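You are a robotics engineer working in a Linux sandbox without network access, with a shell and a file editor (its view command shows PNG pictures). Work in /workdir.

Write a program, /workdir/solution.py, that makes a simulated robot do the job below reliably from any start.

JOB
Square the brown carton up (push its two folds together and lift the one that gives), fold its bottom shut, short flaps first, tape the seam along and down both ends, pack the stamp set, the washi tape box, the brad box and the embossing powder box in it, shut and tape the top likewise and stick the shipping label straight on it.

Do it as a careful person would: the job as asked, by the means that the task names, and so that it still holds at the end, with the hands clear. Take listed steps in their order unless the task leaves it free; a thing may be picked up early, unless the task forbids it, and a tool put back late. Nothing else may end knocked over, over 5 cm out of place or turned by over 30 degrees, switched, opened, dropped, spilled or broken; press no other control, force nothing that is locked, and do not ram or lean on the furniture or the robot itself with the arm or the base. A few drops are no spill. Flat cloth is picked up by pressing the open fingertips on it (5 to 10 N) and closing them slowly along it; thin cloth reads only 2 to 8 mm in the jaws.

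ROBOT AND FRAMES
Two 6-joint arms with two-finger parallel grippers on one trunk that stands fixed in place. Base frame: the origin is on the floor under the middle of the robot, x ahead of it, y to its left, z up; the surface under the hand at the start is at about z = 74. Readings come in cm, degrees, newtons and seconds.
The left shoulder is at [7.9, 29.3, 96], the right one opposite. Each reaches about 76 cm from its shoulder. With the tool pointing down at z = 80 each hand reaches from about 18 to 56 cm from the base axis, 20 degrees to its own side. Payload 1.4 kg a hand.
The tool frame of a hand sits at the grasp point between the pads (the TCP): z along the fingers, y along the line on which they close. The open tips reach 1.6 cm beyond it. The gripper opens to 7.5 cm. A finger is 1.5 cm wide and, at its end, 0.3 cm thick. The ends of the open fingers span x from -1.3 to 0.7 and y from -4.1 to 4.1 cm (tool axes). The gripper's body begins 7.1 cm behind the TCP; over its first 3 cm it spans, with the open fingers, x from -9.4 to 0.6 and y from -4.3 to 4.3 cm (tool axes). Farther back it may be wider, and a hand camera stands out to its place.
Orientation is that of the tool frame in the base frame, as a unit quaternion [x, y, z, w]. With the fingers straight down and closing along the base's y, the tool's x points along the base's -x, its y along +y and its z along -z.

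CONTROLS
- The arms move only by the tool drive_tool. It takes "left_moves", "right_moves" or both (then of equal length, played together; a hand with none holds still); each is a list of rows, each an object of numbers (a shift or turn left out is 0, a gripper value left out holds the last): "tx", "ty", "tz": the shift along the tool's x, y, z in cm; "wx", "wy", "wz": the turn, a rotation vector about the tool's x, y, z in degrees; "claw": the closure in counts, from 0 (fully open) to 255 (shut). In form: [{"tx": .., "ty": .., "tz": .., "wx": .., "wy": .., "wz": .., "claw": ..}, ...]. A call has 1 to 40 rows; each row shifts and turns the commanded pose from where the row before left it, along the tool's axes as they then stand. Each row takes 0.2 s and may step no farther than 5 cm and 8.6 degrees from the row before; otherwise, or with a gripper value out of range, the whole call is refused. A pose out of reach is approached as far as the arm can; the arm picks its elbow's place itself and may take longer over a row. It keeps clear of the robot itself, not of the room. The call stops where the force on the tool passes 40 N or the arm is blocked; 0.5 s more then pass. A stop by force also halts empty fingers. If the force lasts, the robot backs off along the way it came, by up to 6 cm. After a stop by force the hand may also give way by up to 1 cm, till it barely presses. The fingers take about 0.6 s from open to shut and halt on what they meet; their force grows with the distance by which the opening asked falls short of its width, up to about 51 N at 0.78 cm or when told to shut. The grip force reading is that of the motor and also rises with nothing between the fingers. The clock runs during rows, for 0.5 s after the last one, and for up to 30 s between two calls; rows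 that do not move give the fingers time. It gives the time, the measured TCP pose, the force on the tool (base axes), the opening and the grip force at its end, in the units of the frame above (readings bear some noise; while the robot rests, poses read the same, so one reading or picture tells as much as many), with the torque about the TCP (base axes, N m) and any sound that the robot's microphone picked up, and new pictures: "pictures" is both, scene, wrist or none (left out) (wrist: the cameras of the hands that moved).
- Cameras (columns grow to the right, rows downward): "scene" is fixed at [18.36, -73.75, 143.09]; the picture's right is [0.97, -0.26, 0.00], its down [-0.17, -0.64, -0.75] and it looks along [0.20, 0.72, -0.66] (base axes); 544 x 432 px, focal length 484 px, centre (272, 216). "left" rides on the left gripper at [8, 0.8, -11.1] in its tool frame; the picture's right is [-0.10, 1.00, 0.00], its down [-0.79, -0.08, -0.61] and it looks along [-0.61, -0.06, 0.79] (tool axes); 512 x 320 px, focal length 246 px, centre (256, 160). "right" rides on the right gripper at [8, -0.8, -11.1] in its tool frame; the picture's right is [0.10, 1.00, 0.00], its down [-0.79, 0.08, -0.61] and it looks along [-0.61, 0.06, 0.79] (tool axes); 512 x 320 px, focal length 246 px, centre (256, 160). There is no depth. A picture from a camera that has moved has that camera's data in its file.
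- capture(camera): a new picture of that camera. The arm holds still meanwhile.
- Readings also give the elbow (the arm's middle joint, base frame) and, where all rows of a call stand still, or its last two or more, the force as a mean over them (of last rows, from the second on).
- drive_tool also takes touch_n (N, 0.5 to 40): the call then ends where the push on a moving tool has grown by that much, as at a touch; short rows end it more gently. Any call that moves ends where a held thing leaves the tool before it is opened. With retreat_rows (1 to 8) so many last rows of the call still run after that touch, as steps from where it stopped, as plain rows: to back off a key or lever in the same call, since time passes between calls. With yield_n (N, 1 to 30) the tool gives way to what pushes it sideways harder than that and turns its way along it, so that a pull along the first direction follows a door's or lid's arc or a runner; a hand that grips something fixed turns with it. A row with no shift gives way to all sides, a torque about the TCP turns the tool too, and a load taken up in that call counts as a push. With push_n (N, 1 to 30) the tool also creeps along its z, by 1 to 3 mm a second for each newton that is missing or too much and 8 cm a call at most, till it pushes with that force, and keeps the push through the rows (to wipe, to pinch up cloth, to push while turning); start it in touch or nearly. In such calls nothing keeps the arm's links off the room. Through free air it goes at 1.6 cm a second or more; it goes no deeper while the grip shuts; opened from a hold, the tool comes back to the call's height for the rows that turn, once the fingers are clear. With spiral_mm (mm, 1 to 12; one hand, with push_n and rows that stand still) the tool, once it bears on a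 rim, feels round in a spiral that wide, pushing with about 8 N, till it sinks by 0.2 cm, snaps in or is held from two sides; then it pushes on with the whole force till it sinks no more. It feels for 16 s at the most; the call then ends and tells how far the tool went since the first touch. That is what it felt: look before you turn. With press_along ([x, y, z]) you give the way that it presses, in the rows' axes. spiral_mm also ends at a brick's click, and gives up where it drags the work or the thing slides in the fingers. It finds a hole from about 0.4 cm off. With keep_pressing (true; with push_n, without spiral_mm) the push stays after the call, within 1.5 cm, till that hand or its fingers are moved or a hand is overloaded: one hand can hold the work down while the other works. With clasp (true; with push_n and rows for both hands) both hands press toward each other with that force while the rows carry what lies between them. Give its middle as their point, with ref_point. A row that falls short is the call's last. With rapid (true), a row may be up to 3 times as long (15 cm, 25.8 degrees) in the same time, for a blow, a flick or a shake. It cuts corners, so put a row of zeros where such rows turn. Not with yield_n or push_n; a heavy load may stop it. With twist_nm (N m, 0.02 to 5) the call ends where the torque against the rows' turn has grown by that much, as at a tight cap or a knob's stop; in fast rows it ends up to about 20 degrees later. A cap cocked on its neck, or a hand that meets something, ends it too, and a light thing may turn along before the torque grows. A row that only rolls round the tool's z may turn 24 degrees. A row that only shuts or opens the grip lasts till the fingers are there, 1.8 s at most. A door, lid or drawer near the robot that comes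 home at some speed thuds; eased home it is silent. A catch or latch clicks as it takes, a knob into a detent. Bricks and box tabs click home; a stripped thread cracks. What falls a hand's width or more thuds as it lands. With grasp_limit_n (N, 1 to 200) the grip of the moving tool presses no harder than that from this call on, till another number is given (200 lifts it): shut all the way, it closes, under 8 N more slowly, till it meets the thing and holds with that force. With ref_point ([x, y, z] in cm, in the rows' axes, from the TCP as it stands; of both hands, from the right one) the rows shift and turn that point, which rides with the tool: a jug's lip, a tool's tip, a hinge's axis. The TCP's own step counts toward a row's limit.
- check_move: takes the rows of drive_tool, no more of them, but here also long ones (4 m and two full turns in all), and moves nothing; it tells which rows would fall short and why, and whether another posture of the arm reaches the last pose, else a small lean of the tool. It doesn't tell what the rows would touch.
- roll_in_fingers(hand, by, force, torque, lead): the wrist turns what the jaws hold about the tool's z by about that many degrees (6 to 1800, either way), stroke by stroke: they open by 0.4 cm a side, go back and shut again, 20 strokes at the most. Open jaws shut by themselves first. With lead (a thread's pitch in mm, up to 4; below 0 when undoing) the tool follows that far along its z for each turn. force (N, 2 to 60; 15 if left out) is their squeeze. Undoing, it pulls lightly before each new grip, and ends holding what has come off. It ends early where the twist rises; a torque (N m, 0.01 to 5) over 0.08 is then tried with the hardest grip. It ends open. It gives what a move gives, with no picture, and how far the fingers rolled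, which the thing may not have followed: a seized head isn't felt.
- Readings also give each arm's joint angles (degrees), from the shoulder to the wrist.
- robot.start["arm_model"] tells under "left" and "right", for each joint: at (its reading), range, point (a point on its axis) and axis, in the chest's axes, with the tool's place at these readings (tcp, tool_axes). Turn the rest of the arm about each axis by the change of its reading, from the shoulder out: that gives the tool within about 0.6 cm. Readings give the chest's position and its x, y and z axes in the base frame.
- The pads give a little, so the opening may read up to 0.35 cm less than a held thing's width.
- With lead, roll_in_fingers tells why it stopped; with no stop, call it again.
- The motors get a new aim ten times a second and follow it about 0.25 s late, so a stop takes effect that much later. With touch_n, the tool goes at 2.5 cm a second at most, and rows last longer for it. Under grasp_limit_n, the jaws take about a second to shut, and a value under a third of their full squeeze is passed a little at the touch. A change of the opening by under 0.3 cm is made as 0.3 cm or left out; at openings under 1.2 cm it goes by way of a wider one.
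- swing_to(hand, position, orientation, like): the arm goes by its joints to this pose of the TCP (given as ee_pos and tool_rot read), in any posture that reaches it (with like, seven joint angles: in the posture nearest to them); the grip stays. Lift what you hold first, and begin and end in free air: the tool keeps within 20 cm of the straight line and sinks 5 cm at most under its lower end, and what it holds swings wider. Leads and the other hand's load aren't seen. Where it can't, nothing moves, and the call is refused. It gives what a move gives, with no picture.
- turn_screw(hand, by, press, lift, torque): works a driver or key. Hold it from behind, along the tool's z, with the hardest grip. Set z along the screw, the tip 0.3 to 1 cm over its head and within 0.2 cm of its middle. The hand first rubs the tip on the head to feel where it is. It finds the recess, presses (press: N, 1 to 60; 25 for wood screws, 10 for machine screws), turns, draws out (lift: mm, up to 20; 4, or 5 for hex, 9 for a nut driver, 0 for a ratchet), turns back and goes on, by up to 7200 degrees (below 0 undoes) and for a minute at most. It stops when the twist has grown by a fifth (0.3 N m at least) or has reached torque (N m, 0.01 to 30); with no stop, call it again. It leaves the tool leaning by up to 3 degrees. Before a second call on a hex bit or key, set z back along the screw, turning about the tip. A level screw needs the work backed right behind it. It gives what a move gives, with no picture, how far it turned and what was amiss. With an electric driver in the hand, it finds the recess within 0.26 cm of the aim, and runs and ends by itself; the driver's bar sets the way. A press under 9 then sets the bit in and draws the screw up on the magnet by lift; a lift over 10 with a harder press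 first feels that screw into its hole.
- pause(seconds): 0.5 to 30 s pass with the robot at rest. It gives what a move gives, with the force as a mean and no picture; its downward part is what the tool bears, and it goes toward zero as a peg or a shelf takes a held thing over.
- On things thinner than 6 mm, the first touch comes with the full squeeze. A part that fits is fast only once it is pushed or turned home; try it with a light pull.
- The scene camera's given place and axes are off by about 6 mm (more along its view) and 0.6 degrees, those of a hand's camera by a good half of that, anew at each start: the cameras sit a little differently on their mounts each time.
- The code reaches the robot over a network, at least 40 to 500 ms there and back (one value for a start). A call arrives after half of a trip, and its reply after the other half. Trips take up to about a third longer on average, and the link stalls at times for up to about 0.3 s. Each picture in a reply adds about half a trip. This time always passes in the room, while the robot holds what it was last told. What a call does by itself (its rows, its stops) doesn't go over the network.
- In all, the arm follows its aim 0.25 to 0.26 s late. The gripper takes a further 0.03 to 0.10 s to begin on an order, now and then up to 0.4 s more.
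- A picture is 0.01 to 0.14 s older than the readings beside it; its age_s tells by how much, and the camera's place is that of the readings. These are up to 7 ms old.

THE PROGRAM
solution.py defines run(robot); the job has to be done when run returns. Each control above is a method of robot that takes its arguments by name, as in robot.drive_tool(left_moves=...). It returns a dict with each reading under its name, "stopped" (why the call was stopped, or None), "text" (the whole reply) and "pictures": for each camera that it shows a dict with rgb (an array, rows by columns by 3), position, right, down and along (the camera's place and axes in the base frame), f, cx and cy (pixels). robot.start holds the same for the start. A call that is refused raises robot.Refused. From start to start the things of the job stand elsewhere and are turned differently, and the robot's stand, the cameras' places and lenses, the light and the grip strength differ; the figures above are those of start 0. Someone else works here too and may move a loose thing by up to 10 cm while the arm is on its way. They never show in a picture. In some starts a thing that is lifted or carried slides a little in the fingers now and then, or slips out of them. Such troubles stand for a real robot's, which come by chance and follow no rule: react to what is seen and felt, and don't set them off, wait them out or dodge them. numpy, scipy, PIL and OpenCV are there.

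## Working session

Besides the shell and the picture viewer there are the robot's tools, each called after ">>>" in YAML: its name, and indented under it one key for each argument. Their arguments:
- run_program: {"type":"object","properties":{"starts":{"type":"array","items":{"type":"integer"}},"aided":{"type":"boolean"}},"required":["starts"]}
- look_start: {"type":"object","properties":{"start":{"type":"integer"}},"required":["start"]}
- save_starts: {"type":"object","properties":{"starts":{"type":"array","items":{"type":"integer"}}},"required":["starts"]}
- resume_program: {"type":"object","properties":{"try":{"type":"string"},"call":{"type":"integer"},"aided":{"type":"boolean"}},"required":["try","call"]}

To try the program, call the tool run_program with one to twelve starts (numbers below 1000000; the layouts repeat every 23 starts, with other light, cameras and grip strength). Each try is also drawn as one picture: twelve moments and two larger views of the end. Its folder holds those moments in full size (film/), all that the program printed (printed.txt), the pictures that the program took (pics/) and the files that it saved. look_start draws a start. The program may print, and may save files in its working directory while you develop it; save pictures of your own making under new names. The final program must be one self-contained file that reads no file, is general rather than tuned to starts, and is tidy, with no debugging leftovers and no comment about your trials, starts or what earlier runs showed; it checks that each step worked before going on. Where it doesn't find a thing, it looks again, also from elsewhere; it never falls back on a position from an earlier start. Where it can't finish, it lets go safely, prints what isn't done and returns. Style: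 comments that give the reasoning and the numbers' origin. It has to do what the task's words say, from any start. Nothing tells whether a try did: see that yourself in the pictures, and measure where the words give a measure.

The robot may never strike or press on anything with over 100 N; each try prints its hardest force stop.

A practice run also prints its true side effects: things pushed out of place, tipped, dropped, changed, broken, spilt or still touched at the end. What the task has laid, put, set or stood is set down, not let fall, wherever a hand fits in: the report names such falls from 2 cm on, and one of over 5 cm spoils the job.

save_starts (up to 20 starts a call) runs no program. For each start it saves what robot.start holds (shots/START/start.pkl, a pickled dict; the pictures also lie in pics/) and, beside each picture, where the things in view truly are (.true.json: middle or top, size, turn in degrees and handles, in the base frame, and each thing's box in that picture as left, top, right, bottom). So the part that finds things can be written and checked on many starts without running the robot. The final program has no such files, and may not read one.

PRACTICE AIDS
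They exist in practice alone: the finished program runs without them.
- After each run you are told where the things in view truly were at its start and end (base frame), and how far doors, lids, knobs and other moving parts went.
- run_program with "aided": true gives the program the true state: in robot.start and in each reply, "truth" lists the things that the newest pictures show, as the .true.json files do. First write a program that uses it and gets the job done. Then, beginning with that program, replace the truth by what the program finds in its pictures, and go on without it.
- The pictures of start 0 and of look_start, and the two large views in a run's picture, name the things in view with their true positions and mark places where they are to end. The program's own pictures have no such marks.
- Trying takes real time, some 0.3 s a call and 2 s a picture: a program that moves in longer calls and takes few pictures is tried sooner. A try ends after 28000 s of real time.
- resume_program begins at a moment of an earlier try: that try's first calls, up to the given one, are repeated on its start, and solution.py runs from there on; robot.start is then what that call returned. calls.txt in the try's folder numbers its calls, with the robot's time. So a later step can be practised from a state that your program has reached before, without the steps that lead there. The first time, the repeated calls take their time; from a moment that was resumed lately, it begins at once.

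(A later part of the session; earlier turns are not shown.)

```bash
cd /workdir && cat src/c_things.py src/d_see.py
```

```text
# -------------------------------------------------------------------- things

# Sizes in cm of the four boxes, in the order in which they are packed.
GOODS = {"stamp set": (7.8, 4.8, 3.0), "washi tape box": (7.2, 4.6, 3.8), "brad box": (6.4, 4.2, 2.4),
         "embossing powder box": (6.8, 4.4, 3.4)}
# The tape gun's frame: x from the handle to the roller, y to the blade's side, z along the roll's axle.
ROLL, ROLLER, GUN_HEIGHT = V(3.8, 0.9, 0), V(14.15, -5.05, 0), 2.9
LABEL_HEIGHT = 7.5
# The carton between its creases: width, length, height; its flaps' reach and the card's thickness.
WIDTH, LENGTH, HEIGHT, FLAP, CARD = 14.0, 20.0, 9.6, 7.1, 0.35


def ring(centre, radius):
    angles = np.arange(0, 360, 15)
    return centre + radius * np.c_[cos(angles), sin(angles), 0 * angles]


class Thing:
    """A rigid thing: its pose, the convex one-coloured parts it is seen by, and the boxes it fills."""

    def __init__(self, name, height, parts, solids):
        self.name, self.height, self.parts, self.solids = name, height, parts, solids
        self.p = self.R = None

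    def on_table(self, x):
        return V(x[0], x[1], TABLE + self.height), Rz(x[2])

    def place(self):
        return V(*self.p[:2], heading(self.R))

    def boxes(self):
        return [Box(self.p + self.R @ V(*centre), self.R, size) for centre, size in self.solids]


def make_things():
    things = [Thing(name, size[2] / 2, [(name, CUBE * size)], [(O, size)]) for name, size in GOODS.items()]
    handle = V(-8.65, -1.85, -0.1) + CUBE * (12.7, 2.05, 3.35)
    things.append(Thing("tape gun", GUN_HEIGHT, [("red", ring(ROLL + 2.65 * Z, 3.75)), ("red", handle)],
                        [((-8.7, -1.8, 0), (13, 2.3, 3.6)), (ROLL, (9.8, 9.8, 5.6)), ((12, -3, 0), (6.5, 6, 5.6))]))
    things.append(Thing("label", LABEL_HEIGHT, [("white", CUBE * (11.4, 7.6, 0))],
                        [(O, (11.4, 7.6, 0.2)), ((2.6, 0, -3.8), (11.8, 12, 7.5))]))
    return {thing.name: thing for thing in things}


def cut_up(start, side):
    """A straight edge as pieces of about 2 cm."""
    cuts = start + np.linspace(0.03, 0.97, round(norm(side) / 2) + 1)[:, None] * side
    return list(zip(cuts, cuts[1:]))


class Carton:
    """The carton's frame: x across, y along, z to the end in hand, from the middle of its four walls.

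    Walls and flaps count +x, +y, -x, -y; flaps[0] are those at +z. Flap angles count inward from
    the wall's plane, and `shear` is the angle between the walls: 90 when it is square.
    """

    def __init__(self, p, R, shear=90.0):
        self.p, self.R, self.shear, self.flaps = p, R, shear, np.zeros((2, 4))

    def panels(self):
        """The walls, then the flaps, in the card's middle: each a corner and its two sides."""
        across = WIDTH / 2 * V(sin(self.shear), -cos(self.shear), 0)
        corners = [i * across + j * LENGTH / 2 * Y for i, j in ((1, -1), (1, 1), (-1, 1), (-1, -1), (1, -1))]
        walls, flaps = [], [[], []]
        for k, (a, b) in enumerate(zip(corners, corners[1:])):
            along = unit(b - a)
            out = np.cross(along, Z)
            walls.append([a + out * CARD / 2 - HEIGHT / 2 * Z, b - a, HEIGHT * Z])
            slot = 0.35 * along
            for end, up in enumerate((Z, -Z)):
                c, s = cos(self.flaps[end, k]), sin(self.flaps[end, k])
                hinge = a + slot + (HEIGHT / 2 - 0.4 * (k % 2)) * up
                flaps[end].append([hinge + (c * out + s * up) * CARD / 2, b - a - 2 * slot, FLAP * (c * up - s * out)])
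        panels = np.array(walls + flaps[0] + flaps[1]) @ self.R.T
        panels[:, 0] += self.p
        return panels

    def corners(self):
        a, u, v = self.panels().transpose(1, 0, 2)
        return np.vstack([a, a + u, a + v, a + u + v])

    def moved(self, spot, R):
        """A copy with other axes that rests on the table at the spot."""
        other = Carton(V(*spot[:2], 0), R, self.shear)
        other.flaps = self.flaps.copy()
        other.p[2] = TABLE + CARD / 2 - other.corners()[:, 2].min()
        return other

    def placed(self, spot, yaw):
        return self.moved(spot, Rz(yaw - heading(self.R)) @ self.R)

    def sheared(self, shear):
        """A copy that lies on the same wall, opened to another angle."""
        shift = WIDTH / 2 * (cos(self.shear) - cos(shear)) * self.R[:, 1]
        return Carton(O, self.R, shear).moved(self.p + shift, self.R)

    def balls(self):
        return np.insert(self.edges()[0][:, 0], 3, CARD / 2, axis=1)

    def boxes(self):
        return [Box(a + (u + v) / 2, frame(np.cross(u, v), u), (norm(u), norm(v), CARD)) for a, u, v in self.panels()]

    def edges(self):
        """The panels' edges cut into pieces of about 2 cm, and the panel that each belongs to."""
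        pieces, owners = [], []
        for k, (a, u, v) in enumerate(self.panels()):
            for start, side in [(a, v)] if k < 4 else [(a, v), (a + u, v), (a + v, u), (a, u)]:
                pieces += cut_up(start, side)
                owners += [k] * (len(pieces) - len(owners))
        return np.array(pieces), np.array(owners)

    def hides(self, eye, points, owners):
        """Which of the points a panel other than their own hides from the eye."""
        hidden = np.zeros(len(points), bool)
        for k, (a, u, v) in enumerate(self.panels()):
            normal = unit(np.cross(u, v))
            share = ((a - points) @ normal) / ((eye - points) @ normal + 1e-9)
            hits = points + share[:, None] * (eye - points) - a - (u + v) / 2
            inside = (np.abs(hits @ unit(u)) < norm(u) / 2 - 0.25) & (np.abs(hits @ unit(v)) < norm(v) / 2 - 0.25)
            hidden |= inside & (share > 0.002) & (share < 1) & (owners != k)
        return hidden


# -------------------------------------------------------------------- seeing

# Each colour is a polygon of (log red/green, log blue/green), which shadows hardly change.
COLOURS = {
    "stamp set": ((0.56, -0.68), (0.8, -0.72), (1.15, -1.2), (1.3, -3), (0.8, -3), (0.71, -1.4), (0.63, -1)),
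    "washi tape box": ((0.15, 0.04), (0.8, -0.03), (0.9, 0.9), (0.15, 0.9)),
    "brad box": ((-0.6, -0.55), (0.04, -0.55), (0, -0.8), (0.12, -1.4), (0.2, -3), (-0.6, -3)),
    "embossing powder box": ((0.06, -0.72), (0.23, -0.72), (0.35, -1), (0.5, -1.5), (0.6, -3), (0.22, -3), (0.14, -1.4)),
    "red": ((0.66, -0.05), (2.5, -0.05), (2.5, -0.9), (1, -0.85), (0.66, -0.5)),
    "white": ((-0.2, 0.1), (0.12, 0.1), (0.19, -0.3), (-0.2, -0.3)),
}
SPOKES = ring(O, 1)[:, :2]
BEARINGS = 16  # directions in which edges are told apart


@functools.lru_cache(maxsize=None)
def colour_table():
    table = np.zeros((256, 256), np.uint8)
    for k, polygon in enumerate(COLOURS.values()):
        cv2.fillPoly(table, [np.round(40 * np.array(polygon) + 128).astype(np.int32)], k + 1)
    return table


def find_ridges(rgb):
    """For each bearing, the crests of the brightness and colour steps that run that way (0 to 255)."""
    log = np.log(rgb.astype(np.float32) + 20)
    channels = [log.mean(2), 0.7 * (log[..., 0] - log[..., 2])]
    y, x = np.mgrid[-8:9, -8:9]
    angles, steps, ridges = np.arange(BEARINGS) * 180 / BEARINGS, [], []
    for angle in angles:
        t, n = x * cos(angle) + y * sin(angle), y * cos(angle) - x * sin(angle)
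        kernel = n * np.exp(-t * t / 28 - n * n / 1.8)
        steps.append(cv2.magnitude(*(cv2.filter2D(c, -1, kernel / (kernel * n).sum()) for c in channels)))
    strongest = np.max(steps, axis=0)
    for angle, step in zip(angles, steps):
        def beside(image, by):
            return [cv2.warpAffine(image, np.array([[1, 0, -k * sin(angle)], [0, 1, k * cos(angle)]]), step.shape[::-1])
                    for k in (by, -by)]

        # Wood grain has more of the same on both sides; an edge of the card is plain on one side at least.
        grain = np.minimum(*beside(cv2.GaussianBlur(step, (0, 0), 2.2), 7))
        crest = (step >= np.maximum(*beside(step, 1))) & (step > 0.7 * strongest)
        strength = np.maximum(step - 1.6 * grain - 0.002, 0)
        ridges.append((255 * crest * np.tanh(strength / 0.018)).astype(np.uint8))
    return ridges


class View:
    """One picture, with the way from the calibration to its camera's pose."""

    def __init__(self, picture, owner, arms):
        self.owner, self.rgb, self.f = owner, np.asarray(picture["rgb"]), picture["f"]
        self.middle, self.size = V(picture["cx"], picture["cy"]) - 0.5, V(*self.rgb.shape[1::-1])
        u, _, v = np.linalg.svd(np.column_stack([picture[k] for k in ("right", "down", "along")]))
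        self.mount = V(*picture["position"]), u @ v
        self.arms = {arm: (arm.q.copy(), arm.width, arm.cargo) for arm in arms}
        if owner in self.arms:
            p, R = forward(owner.sign, owner.reading)
            self.mount = R.T @ (self.mount[0] - p), R.T @ self.mount[1]
        log = np.log(cv2.GaussianBlur(self.rgb.astype(np.float32), (0, 0), 0.7) + 4)
        chroma = np.clip(40 * (log[..., [0, 2]] - log[..., [1]]) + 128.5, 0, 255).astype(np.uint8)
        self.colours = colour_table()[chroma[..., 1], chroma[..., 0]]
        light = log.max(2)
        self.colours[light < np.where(self.colours == len(COLOURS), np.log(130), np.log(22))] = 0
        self._blobs, self._ridges = {}, {}
        self.update()

    def pose(self, error):
        """The camera's true pose for these errors; their last six are its own turn and shift."""
        p, R = self.mount[0] + error[-3:], turn(error[-6:-3]) @ self.mount[1]
        if self.owner in self.arms:
            o, Q = self.owner.pose(self.arms[self.owner][0], error)
            return o + Q @ p, Q @ R
        return p, R

    def update(self):
        """Take over the present calibration, and mask the picture's rim and the robot."""
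        self.eye = self.pose(self.owner.error)
        mask = np.ones(self.rgb.shape[:2], np.uint8)
        mask[2:-2, 2:-2] = 0
        for arm, (q, width, cargo) in self.arms.items():
            p, R = arm.pose(q)
            slack = 0.15 if arm is self.owner else 0.9
            for side, pair in itertools.product((1, -1), zip(FINGER, FINGER[1:])):
                self.cover(mask, p + V(*[(x, side * (width / 2 + y), z) for z, back, thick in pair
                                         for x in (0.7 + slack, back - slack) for y in (-slack, thick + slack)]) @ R.T)
            balls = arm.balls(q, width, cargo=cargo[:0])
            balls = balls[(balls[:, 3] > 0) & (self.depth(balls[:, :3]) > balls[:, 3] + 3)]
            for ball, centre in zip(balls, self.project(balls[:, :3])):
                radius = (1.25 * ball[3] + slack) * self.f / self.depth(ball[:3])
                cv2.circle(mask, tuple(centre.astype(int).tolist()), int(radius), 1, -1)
        if self.owner not in self.arms:
            for box in [Box((-4, 0, 84), np.eye(3), (40, 88, 4)), Box((7, -30, 98), np.eye(3), (11, 10, 26))]:
                self.cover(mask, box.corners())
        self.hidden = cv2.dilate(mask, np.ones((5, 5)))

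    def cover(self, mask, points):
        if self.depth(points).min() > 1:
            cv2.fillConvexPoly(mask, cv2.convexHull(self.project(points).astype(np.int32)), 1)

    def depth(self, points):
        return (points - self.eye[0]) @ self.eye[1][:, 2]

    def project(self, points, eye=None):
        p, R = eye or self.eye
        d = (points - p) @ R
        return d[..., :2] / np.maximum(d[..., 2:], 1) * self.f + self.middle

    def on_plane(self, pixels, z):
        rays = np.insert((pixels - self.middle) / self.f, 2, 1, axis=-1) @ self.eye[1].T
        return self.eye[0] + rays * (z - self.eye[0][2]) / np.minimum(rays[..., 2:], -0.05)

    def sees(self, pixels):
        u, v = np.moveaxis(np.clip(pixels + 0.5, 0, self.size - 1).astype(int), -1, 0)
        return self.hidden[v, u] == 0

    def blobs(self, colour):
        """The convex outlines of the patches of a colour."""
        if colour not in self._blobs:
            mask = (self.colours == list(COLOURS).index(colour) + 1).astype(np.uint8)
            for operation in (cv2.MORPH_CLOSE, cv2.MORPH_OPEN):
                mask = cv2.morphologyEx(mask, operation, np.ones((3, 3)))
            contours = cv2.findContours(mask, cv2.RETR_EXTERNAL, cv2.CHAIN_APPROX_SIMPLE)[0]
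            hulls = [(cv2.convexHull(c)[:, 0].astype(float), cv2.contourArea(c)) for c in contours]
            self._blobs[colour] = [hull for hull, filled in hulls if filled > max(25, 0.5 * area(hull))]
        return self._blobs[colour]

    def sight(self, colour, points, within):
        """The patch that best matches these points of a thing, no more than so many cm off."""
        if self.depth(points).min() < 4:
            return None
        pixels = self.project(points)
        expected, reach = area(pixels), within * self.f / self.depth(points).mean()
        found = []
        for blob in self.blobs(colour):
            tips = blob[np.argmax(blob @ SPOKES.T, axis=0)]
            valid, ratio = self.sees(tips), area(blob) / expected
            off = ((tips - pixels[np.argmax(pixels @ SPOKES.T, axis=0)]) * SPOKES).sum(1)[valid]
            if valid.sum() >= 8 and (0.55 if valid.all() else 0.25) < ratio < 1.7 and np.abs(off).max() < reach:
                found.append((np.abs(off).mean(), (tips * SPOKES).sum(1), valid))
        return Sight(self, colour, *min(found, key=lambda f: f[0])[1:]) if found else None

    def ridges(self, blur):
        """For each bearing, how near a sharp straight edge is: 1 on it, 0 from `blur` pixels off."""
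        if blur in self._ridges:
            return self._ridges[blur]
        maps = []
        for ridge in find_ridges(self.rgb) if blur == 1 else self.ridges(1):
            for k in range(blur - 1):
                wider = cv2.dilate(ridge, cv2.getStructuringElement((cv2.MORPH_CROSS, cv2.MORPH_RECT)[k % 2], (3, 3)))
                ridge = cv2.max(ridge, cv2.subtract(wider, 255 // blur))
            maps.append(ridge)
        return self._ridges.setdefault(blur, np.array(maps))

    def along(self, maps, pieces):
        """How well each piece lies on an edge, from -0.2 to 0.8; 0 where it is not in view."""
        a, b = np.moveaxis(self.project(pieces), -2, 0)
        d = b - a
        bearing = np.round(np.arctan2(d[..., 1], d[..., 0]) * BEARINGS / np.pi).astype(int) % BEARINGS
        u, v = np.moveaxis(np.clip((a + b + 1) / 2, 0, self.size - 1).astype(int), -1, 0)
        seen = (self.hidden[v, u] == 0) & (np.abs(d).max(-1) > 2)
        return (maps[bearing, v, u] / 255 - 0.2) * seen, seen


def area(pixels):
    return cv2.contourArea(cv2.convexHull(pixels.astype(np.float32))) + 1


class Sight:
    """How far a patch reaches along each of the spokes, and along which of them it is not cut off."""

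    def __init__(self, view, colour, reach, valid):
        self.view, self.colour, self.reach, self.valid = view, colour, reach, valid

    def misfit(self, points, eye=None):
        """In pixels, large ones damped. Blur shrinks a patch by about one all round, so its size is left out."""
        off = ((self.view.project(points, eye) @ SPOKES.T).max(0) - self.reach)[self.valid] - 1
        return np.arcsinh(off - np.clip(off.mean(), -1, 1) * self.valid.all())


def sights_of(thing, views, within, pose=None):
    p, R = pose or (thing.p, thing.R)
    found = [(view.sight(colour, p + points @ R.T, within), points) for view in views for colour, points in thing.parts]
    return [(sight, points) for sight, points in found if sight]


def fit_pose(sights, pose, x, spread):
    """The parameters of pose(x) that explain the sights; `spread` is how far each may stray."""
    def misfits(y):
        p, R = pose(y)
        return np.concatenate([s.misfit(p + points @ R.T) for s, points in sights] + [2 * (y - x) / spread])

    return least_squares(misfits, x, ftol=1e-4).x


def agreement(sights, p, R):
    """About the number of sights that this pose explains."""
    return sum(np.exp(-(s.misfit(p + points @ R.T) / 1.7)**4).sum() for s, points in sights) / len(SPOKES)


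def locate(thing, views, plausible):
    """Try the thing under each patch of its colour, turned every way; gives the best place and its agreement."""
    colour, points = thing.parts[0]
    part, found, tried = points.mean(0), [(0.0, None)], []
    for view in views:
        for blob in view.blobs(colour):
            spot = view.on_plane((blob.min(0) + blob.max(0)) / 2, TABLE + thing.height + part[2])
            if not plausible(spot) or any(norm(spot - other) < 1 for other in tried):
                continue
            tried.append(spot)
            for yaw in range(-90, 90, 45) if len(thing.parts) == 1 else range(-180, 180, 20):
                x = V(*(spot - Rz(yaw) @ part)[:2], yaw)
                for within in (5, 2):
                    sights = sights_of(thing, views, within, thing.on_table(x))
                    if len({id(points) for _, points in sights}) < len(thing.parts):
                        break
                    x = fit_pose(sights, thing.on_table, x, V(5, 5, 60))
                else:
                    found.append((agreement(sights, *thing.on_table(x)), x))
    return max(found, key=lambda f: f[0])


def match_edges(views, pieces, pivot, reach, swing):
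    """Slide and turn wire pieces (a set for each view) over the table until they lie on edges.

    A coarse grid first, then ever finer ones round the best places. Gives x, y, turn and the share found.
    """
    step = 0.9
    places = np.array(list(itertools.product(*(np.arange(-n, n + 1) for n in
                                               np.ceil([reach / step, reach / step, swing / step / 4])))))
    places = places * step
    while True:
        scores, counts = np.zeros(len(places)), np.zeros(len(places))
        for view, ends in zip(views, pieces):
            maps = view.ridges(int(np.clip(2.4 + 1.1 * step * view.f / max(view.depth(pivot), 15), 3, 14)))
            for angle in np.unique(places[:, 2]):
                some = places[:, 2] == angle
                shifts = pivot + np.insert(places[some, :2], 2, 0, axis=1)
                score, seen = view.along(maps, (ends - pivot) @ Rz(4 * angle).T + shifts[:, None, None])
                scores[some] += score.sum(1)
                counts[some] += seen.sum(1)
        best = np.argsort(-scores)[:int(12 + 80 * step)]
        if step < 0.15:
            weights = np.exp((scores[best] - scores[best[0]]) / 1.5)
            weights *= np.abs(places[best] - places[best[0]]).max(1) < 0.4
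            x, y, angle = weights @ places[best] / weights.sum()
            return V(x, y, 0), 4 * angle, scores[best[0]], counts[best[0]]
        step /= 2
        around = step * np.array(list(itertools.product((-1, 0, 1), repeat=3)))
        places = np.unique(np.round(places[best, None] + around, 4).reshape(-1, 3), axis=0)


def carton_pieces(carton, views, panels=range(12)):
    pieces, owners = carton.edges()
    return [pieces[np.isin(owners, panels) & ~carton.hides(view.eye[0], pieces.mean(1), owners)] for view in views]


def match_carton(carton, views, reach, swing):
    """The carton moved to where the pictures show it, its score, and the score per piece in view."""
    for reach, swing in ((reach, swing), (0.9, 3))[:1 + (reach > 2)]:
        shift, angle, score, count = match_edges(views, carton_pieces(carton, views), carton.p, reach, swing)
        carton = carton.moved(carton.p + shift, Rz(angle) @ carton.R)
    return carton, score, score / max(count, 40)


def flap_angle(carton, views, k, angles):
    """The angle at which flap k of the upper end lies best on the pictures' edges."""
    trial, scores = carton.moved(carton.p, carton.R), []
    for trial.flaps[0, k] in angles:
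        scores.append(sum(view.along(view.ridges(4), pieces)[0].sum()
                          for view, pieces in zip(views, carton_pieces(trial, views, [4 + k]))))
    return angles[np.argmax(np.convolve(scores, (1, 2, 1), "same"))]
```

```bash
cd /workdir && cat src/e_bench.py
```

```text
# --------------------------------------------------------------- the workplace

CAMERA, CAMERA_RAY = V(8, 0, -11.1), unit(V(-0.37, 0, 0.976))  # the ray passes clear of the shut fingers
SPOTS = np.array([(x, y, TABLE + 2) for x in range(22, 72, 4) for y in range(-58, 30, 4)], float)  # the hands' reach
# How far each part of the calibration may be off, from the robot's description.
ARM_SPREAD = V(1, 1.5, 1.5, 4, 2, 2, 1, 1.5, 0.5, 2, 0.5, 0.7, 0.2, 0.2, 0.2, 0.2, 0.2, 0.1)
SCENE_SPREAD = V(0.5, 0.5, 0.5, 0.8, 0.8, 0.8)


def in_view(aim, points):
    """Which points a hand's camera would show, well inside the picture and beside the shut fingers."""
    p, R = aim.pose()
    d = ((points - p) @ R - CAMERA) @ frame(V(-0.61, 0, 0.79), Y)
    u, v = 246 * d[:, :2].T / np.maximum(d[:, 2], 1)
    return (np.abs(u) < 230) & (-140 < v) & (v < 90) & (np.abs(u) > 48 + 0.8 * v) & (d[:, 2] < 62)


def showing(views, points, count):
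    """So many of the views, those that have the most of the points in them."""
    return sorted(views, key=lambda view: -view.sees(view.project(points)).sum())[:count]


class SceneCamera:
    side = "scene"

    def __init__(self):
        self.error = np.zeros(6)


class Bench(Body):
    """The robot together with what it knows of the table and the things on it."""

    def __init__(self, robot):
        super().__init__(robot)
        self.scene, self.things, self.carton = SceneCamera(), make_things(), None
        self.gun, self.label = self.things["tape gun"], self.things["label"]
        self.table = Box((75, 0, TABLE - 5), np.eye(3), (120, 200, 10))
        self.near_edge, self.fixtures = None, []
        self.rng = np.random.default_rng(1)
        self.parking = {arm: self.parking_place(arm, robot.start["pictures"]["scene"]["position"]) for arm in self.arms}

    def obstacles(self, *but):
        solids = [thing for thing in (*self.things.values(), self.carton) if thing and thing.p is not None]
        return [self.table] + self.fixtures + [box for thing in solids if thing not in but for box in thing.boxes()]

    def go(self, aims, claws=None, but=(), pace=1.0):
        self.travel(aims, self.obstacles(*but), claws, pace)

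    def park(self, *arms, claws=None):
        self.go({arm: self.parking[arm] for arm in arms}, claws)

    def parking_place(self, arm, eye):
        """A place beside the table's middle where the arm hides little from the scene camera."""
        rays = np.linspace(eye, SPOTS[SPOTS[:, 1] > -45], 40)

        def hides(aim):
            balls = arm.balls(arm.joints(aim)[0])[-34:]
            return (cdist(rays.reshape(-1, 3), balls[:, :3]) < balls[:, 3] + 1.5).reshape(40, -1).any(0).sum()

        turns = [Rz(arm.sign * angle) for angle in range(15, 130, 15)]
        return min((Aim(shoulder(arm.sign) + R @ V(23, 0, -2), R @ DOWN) for R in turns), key=hides)

    def look(self, *cameras):
        return [View(self.robot.capture(camera=c.side)["pictures"][c.side], c, self.arms) for c in cameras]

    def viewpoints(self, arm, target, near, far, lean, count, toward=-Z):
        """Reachable free aims from which the hand's camera sees the target, with their joint angles."""
        boxes, found = self.obstacles(), []
        blinds = [box for box in boxes if box.distance(target) > 2 and not (self.carton and norm(self.carton.p - target) < 6)]
        to_ray, other = frame(CAMERA_RAY, X).T, self.other(arm).balls(cargo=np.zeros((0, 4)))
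        for _ in range(60 * count):
            ray = unit(toward + lean * np.cross(toward, self.rng.normal(size=3)))
            eye = target - self.rng.uniform(near, far) * ray
            aim = Aim(eye, frame(ray, self.rng.normal(size=3)) @ to_ray, CAMERA)
            if arm.margin(aim) > 8:
                q, line = arm.joints(aim)[0], np.c_[np.linspace(target, eye, 30), np.zeros(30)]
                if self.room({arm: q}, boxes) > 4.5 and min(clearance(line, blinds) - 1, separation(line, other) - 3) > 0:
                    found.append((aim, q))
                    if len(found) == count:
                        break
        return found

    def peer(self, arm, points, near=30, far=48, toward=-Z, lean=0.4):
        """A picture of as many of the points as can be, from a viewpoint that is quick to reach."""
        choice = self.viewpoints(arm, points.mean(0), near, far, lean, 30, toward)
        if not choice:
            return []
        self.go({arm: max(choice, key=lambda c: 400 * in_view(c[0], points).mean() - norm(c[1] - arm.q))[0]})
        return self.look(arm)

    def scan(self):
        """Pictures that go over the whole table, piece by piece."""
        left = SPOTS
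        for _ in range(8):
            choice = [(in_view(aim, left), arm, aim) for spot in self.rng.choice(left, 6) for arm in self.arms
                      if arm.sign * spot[1] > -18 for aim, _ in self.viewpoints(arm, spot, 36, 56, 0.4, 4)]
            if not choice or len(left) < 8:
                return
            seen, arm, aim = max(choice, key=lambda c: c[0].sum())
            self.go({arm: aim})
            yield self.look(arm)
            self.park(arm)
            left = left[~seen]

    # ------------------------------------------------------------ calibration

    def adjust(self, views, within):
        """Fit both arms, the cameras and the things' places to all the pictures at once."""
        things = list(self.things.values())
        owners = [*self.arms, self.scene]
        sights = [(k, *sight) for k, thing in enumerate(things) for sight in sights_of(thing, views, within)]
        spread = np.r_[ARM_SPREAD, ARM_SPREAD, SCENE_SPREAD]

        def misfits(x):
            errors = dict(zip(owners, np.split(x[:42], [18, 36])))
            eyes = {view: view.pose(errors[view.owner]) for view in views}
            poses = [thing.on_table(y) for thing, y in zip(things, x[42:].reshape(-1, 3))]
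            off = [s.misfit(poses[k][0] + points @ poses[k][1].T, eyes[s.view]) for k, s, points in sights]
            return np.concatenate(off + [2 * x[:42] / spread])  # the spokes of a patch err together

        x = np.concatenate([owner.error for owner in owners] + [thing.place() for thing in things])
        x = least_squares(misfits, x, ftol=1e-4, max_nfev=25).x
        for owner, error in zip(owners, np.split(x[:42], [18, 36])):
            owner.error = error
        for thing, y in zip(things, x[42:].reshape(-1, 3)):
            thing.p, thing.R = thing.on_table(y)
        for view in views:
            view.update()
        for arm in self.arms:
            arm.aim = Aim(*arm.pose(), at=O)
        return {owner: sum(agreement([(s, points)], things[k].p, things[k].R) for k, s, points in sights
                           if s.view.owner is owner) for owner in owners}

    def discover(self, views):
        """A first place for each thing not yet found, from whichever single picture shows it best."""
        for thing in self.things.values():
            if thing.p is None:
                tries = [locate(thing, [view], self.plausible(thing)) for view in views]
                share, x = max(tries, key=lambda t: t[0])
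                if share > 0.6 * len(thing.parts):
                    thing.p, thing.R = thing.on_table(x)

    def plausible(self, thing):
        """The test of a spot: within the arms' reach, and not on the gun, whose tape is orange too."""
        def test(spot):
            gun = thing is not self.gun and self.gun.p is not None and self.gun.boxes()
            return 14 < spot[0] < 95 and abs(spot[1]) < 72 and not (gun and clearance(V(*spot, 0)[None], gun) < 2)
        return test

    def survey(self):
        """Find everything, and learn where the hands truly are: their readings are some cm off."""
        # Until the things are found, the table's far part and a layer on all of it count as taken.
        self.fixtures = [Box((80, 0, 85), np.eye(3), (40, 200, 36)), Box((75, 0, 79), np.eye(3), (120, 200, 6))]
        views = [View(self.robot.start["pictures"][c.side], c, self.arms) for c in (self.scene, *self.arms)]
        self.park(*self.arms, claws=dict.fromkeys(self.arms, 0))
        views += self.look(self.scene)
        for more in itertools.chain([[]], self.scan()):
            views += more
            self.discover(views)
            if all(thing.p is not None for thing in self.things.values()):
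                break
        self.park(*self.arms)
        missing = [thing.name for thing in self.things.values() if thing.p is None]
        if missing:
            raise Trouble("cannot see the " + " or the ".join(missing))
        self.adjust(views, 9)
        marks = np.array([thing.p for thing in self.things.values()])
        for arm in self.arms:
            points = [c for c in self.viewpoints(arm, marks[:4].mean(0), 28, 55, 0.55, 200) if in_view(c[0], marks).sum() > 2]
            if arm is self.right:
                points += self.viewpoints(arm, self.gun.p, 30, 45, 0.4, 6)
            chosen = [(None, arm.q)]
            while len(chosen) < 13:  # postures as unlike as can be, the wrist's roll counting less
                chosen.append(max(points, key=lambda a: min(norm((a[1] - q) * V(1, 1, 1, 1, 1.3, 0.5)) for _, q in chosen)))
            chosen.pop(0)
            while chosen:
                aim, _ = chosen.pop(int(np.argmin([norm(q - arm.q) for _, q in chosen])))
                self.go({arm: aim})
                views += self.look(arm)
            self.park(arm)
        self.adjust(views, 8)
        if min(self.adjust(views, 2.5)[arm] for arm in self.arms) < 15:
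            raise Trouble("the hand cameras do not agree on where the things are")
        self.find_near_edge(views)
        self.find_flat_carton(views)
        self.find_leaflet(views)

    def find_flat_carton(self, views):
        """It lies with its bottom flaps toward the robot, somewhere between the arms."""
        flat = Carton(O, Ry(-90), 2).placed((42, -18), 0)
        flat = match_carton(flat, showing(views, flat.balls()[:, :3], 5), 22, 45)[0]
        self.carton, _, share = match_carton(flat, showing(views, flat.balls()[:, :3], 5), 2, 6)
        if share < 0.25:
            self.carton = flat
            self.watch_carton(*self.arms)

    def find_near_edge(self, views):
        """The table's edge is the strongest line across, short of all that stands on it."""
        nearest = min(box.corners()[:, 0].min() for thing in self.things.values() for box in thing.boxes())
        xs = np.arange(nearest - 12, nearest, 0.2)
        lines = np.array([cut_up(V(x, -40, TABLE), 52 * Y) for x in xs])
        scores = sum(view.along(view.ridges(4), lines)[0].sum(1) for view in showing(views, lines[:, :, 0], 8))
        self.near_edge = xs[np.argmax(scores)] if scores.max() > 30 else nearest - 1

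    def find_leaflet(self, views):
        """An A3 sheet leans on a stand behind the carton; if it is not made out, the far part stays taken."""
        foot, across, up = V(62, -18, TABLE), 42 * Y, V(14.6, 0, 26.5)
        a = foot - across / 2
        pieces = np.array(cut_up(a, across) + cut_up(a + up, across) + cut_up(a, up) + cut_up(a + across, up))
        views = showing(views, pieces[:, 0], 6)
        shift, angle, score, count = match_edges(views, [pieces] * len(views), foot, 20, 6)
        self.note("leaflet", foot + shift, angle, score / max(count, 40))
        self.fixtures = self.fixtures[:1]
        if score > 0.25 * max(count, 40):
            self.fixtures = [Box(foot + shift + Rz(angle) @ (share * up + 10 * X), Rz(angle), (21, 43, 3.4))
                             for share in np.linspace(0.06, 0.95, 8)]

    # ------------------------------------------------------------- looking again

    def update(self, thing, views):
        """Take the thing's place from the pictures, if they show it."""
        test = self.plausible(thing)
        for radius in (4, 16, 200):
            share, x = locate(thing, views, lambda spot: test(spot) and norm((spot - thing.p)[:2]) < radius + 4)
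            if share > 0.55 * len(thing.parts):
                thing.p, thing.R = thing.on_table(x)
                return True
        return False

    def watch(self, thing, arm):
        """Look at a thing from near by; if it is not there, look for it all over the table."""
        for views in itertools.chain([self.peer(arm, thing.p[None], 24, 38) + self.look(self.scene)], self.scan()):
            if self.update(thing, views):
                return
        raise Trouble("cannot find the " + thing.name)

    def confirm(self, thing, arm):
        """A last look with the hand that is about to take it, which also cancels that hand's own error."""
        sights = sights_of(thing, self.look(arm), 2)
        x = fit_pose(sights, thing.on_table, thing.place(), V(1, 1, 4))
        self.note("confirm", thing, x - thing.place(), agreement(sights, *thing.on_table(x)))
        if agreement(sights, *thing.on_table(x)) < 0.25:
            raise Trouble("the %s is not where it was" % thing.name)
        thing.p, thing.R = thing.on_table(x)

    def watch_carton(self, *arms):
        """Look at the carton with the scene camera and these hands, till its place is sure."""
        for attempt in range(3):
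            views = sum((self.peer(arm, self.carton.corners(), 30 + 4 * attempt, 48) for arm in arms), [])
            views += self.look(self.scene)
            near, wide = (match_carton(self.carton, views, *span) for span in ((2, 8), (13, 40)))
            carton, _, share = wide if wide[1] > 1.15 * near[1] else near
            self.note("watch", carton, share)
            if share > 0.24:
                self.carton = carton
                return views
        raise Trouble("cannot make out the carton")

    def check_carton(self):
        """A last look from the hands' places before they touch it: someone may have moved it."""
        views = self.look(self.scene, *self.arms)
        near, wide = (match_carton(self.carton, views, *span) for span in ((0.9, 3), (11, 24)))
        self.note("check", near[0], near[2], wide[1] / near[1])
        if wide[2] > 0.2 and wide[1] > 1.35 * near[1]:
            raise Trouble("the carton is not where it was")

    def note(self, *a):
        pass

    # ------------------------------------------------------------------ planning

    def rate(self, arm, aims, boxes, touched=(), width=0):
        """Above 0 if the aims are in reach and clear of the boxes, up to 4 if amply so.

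        Only the fingertips may come near the `touched` boxes.
        """
        margin, gap = min(arm.margin(aim) for aim in aims), 2.0
        if margin < 2:
            return margin - 12
        for aim in aims:
            q = arm.joints(aim)[0]
            balls = arm.balls(q, width)
            gap = min(gap, clearance(balls, boxes) - 0.3, clearance(balls[TIP_BALLS:], touched) * 2,
                      clearance(np.vstack([balls, arm.balls(q, width, False)]), STAND) - 0.6)
            if gap < 0:
                return max(gap, -9)
        return gap + min(margin - 2, 12, 12 * gap) / 6

    def apart(self, aims, widths=None):
        return self.room({arm: arm.joints(aim)[0] for arm, aim in aims.items()}, [], widths or dict.fromkeys(aims, 0))

    def seize(self, arm, thing, aim, opening, width):
        """Grip a thing that is so wide; aim(place) is where the hand goes for it."""
        self.go({arm: backed(aim(thing.place()), 10)}, {arm: opening})
        self.confirm(thing, arm)
        self.move({arm: backed(aim(thing.place()), 3)})
        self.settle(arm)
        self.move({arm: aim(thing.place())}, step=1)
        self.settle(arm)
        self.grip({arm: 0})
        self.note("seize", thing, arm.width, arm.point() - arm.aim.p)
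        if not width - 0.7 < arm.width < width + 0.5:
            self.let_go(arm, opening)
            raise Trouble("missed the " + thing.name)

    def let_go(self, arm, opening):
        arm.load, arm.cargo = None, arm.cargo[:0]
        self.grip({arm: opening})
        self.move({arm: backed(arm.aim, 6)})

    def back_off(self, *arms):
        """Stop pressing and draw the fingers out along their length."""
        for arm in arms:
            p, R = arm.pose()
            ways = [Aim(p + back * R[:, 2] + up * Z, R, O) for back, up in ((-6, 4), (-6, 0), (-3, 4), (0, 4), (-3, 0))]
            with contextlib.suppress(Stopped):
                self.move({arm: max(ways, key=lambda aim: self.rate(arm, [aim], self.obstacles(), (), arm.width))})

    def retry(self, step, *arguments, times=3):
        """Run a step that begins by looking, again if it goes wrong."""
        for left in reversed(range(times)):
            try:
                return step(*arguments)
            except Trouble as trouble:
                if not left:
                    raise
                print("Trying again:", trouble)
                self.recover()

    def recover(self):
        self.back_off(*self.arms)


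def backed(aim, by):
    """The aim drawn back along the fingers."""
    return aim.moved(-by * aim.R[:, 2])


@contextlib.contextmanager
def as_if_holding(arm, cargo):
    before, arm.cargo = arm.cargo, cargo
    yield
    arm.cargo = before


def best(options, rate, enough=3.6):
    """The first option that rates well enough, else the best one; with its rating."""
    found = (None, -math.inf)
    for option in options:
        rating = rate(option)
        if rating > found[1]:
            found = (option, rating)
        if rating >= enough:
            break
    return found
```

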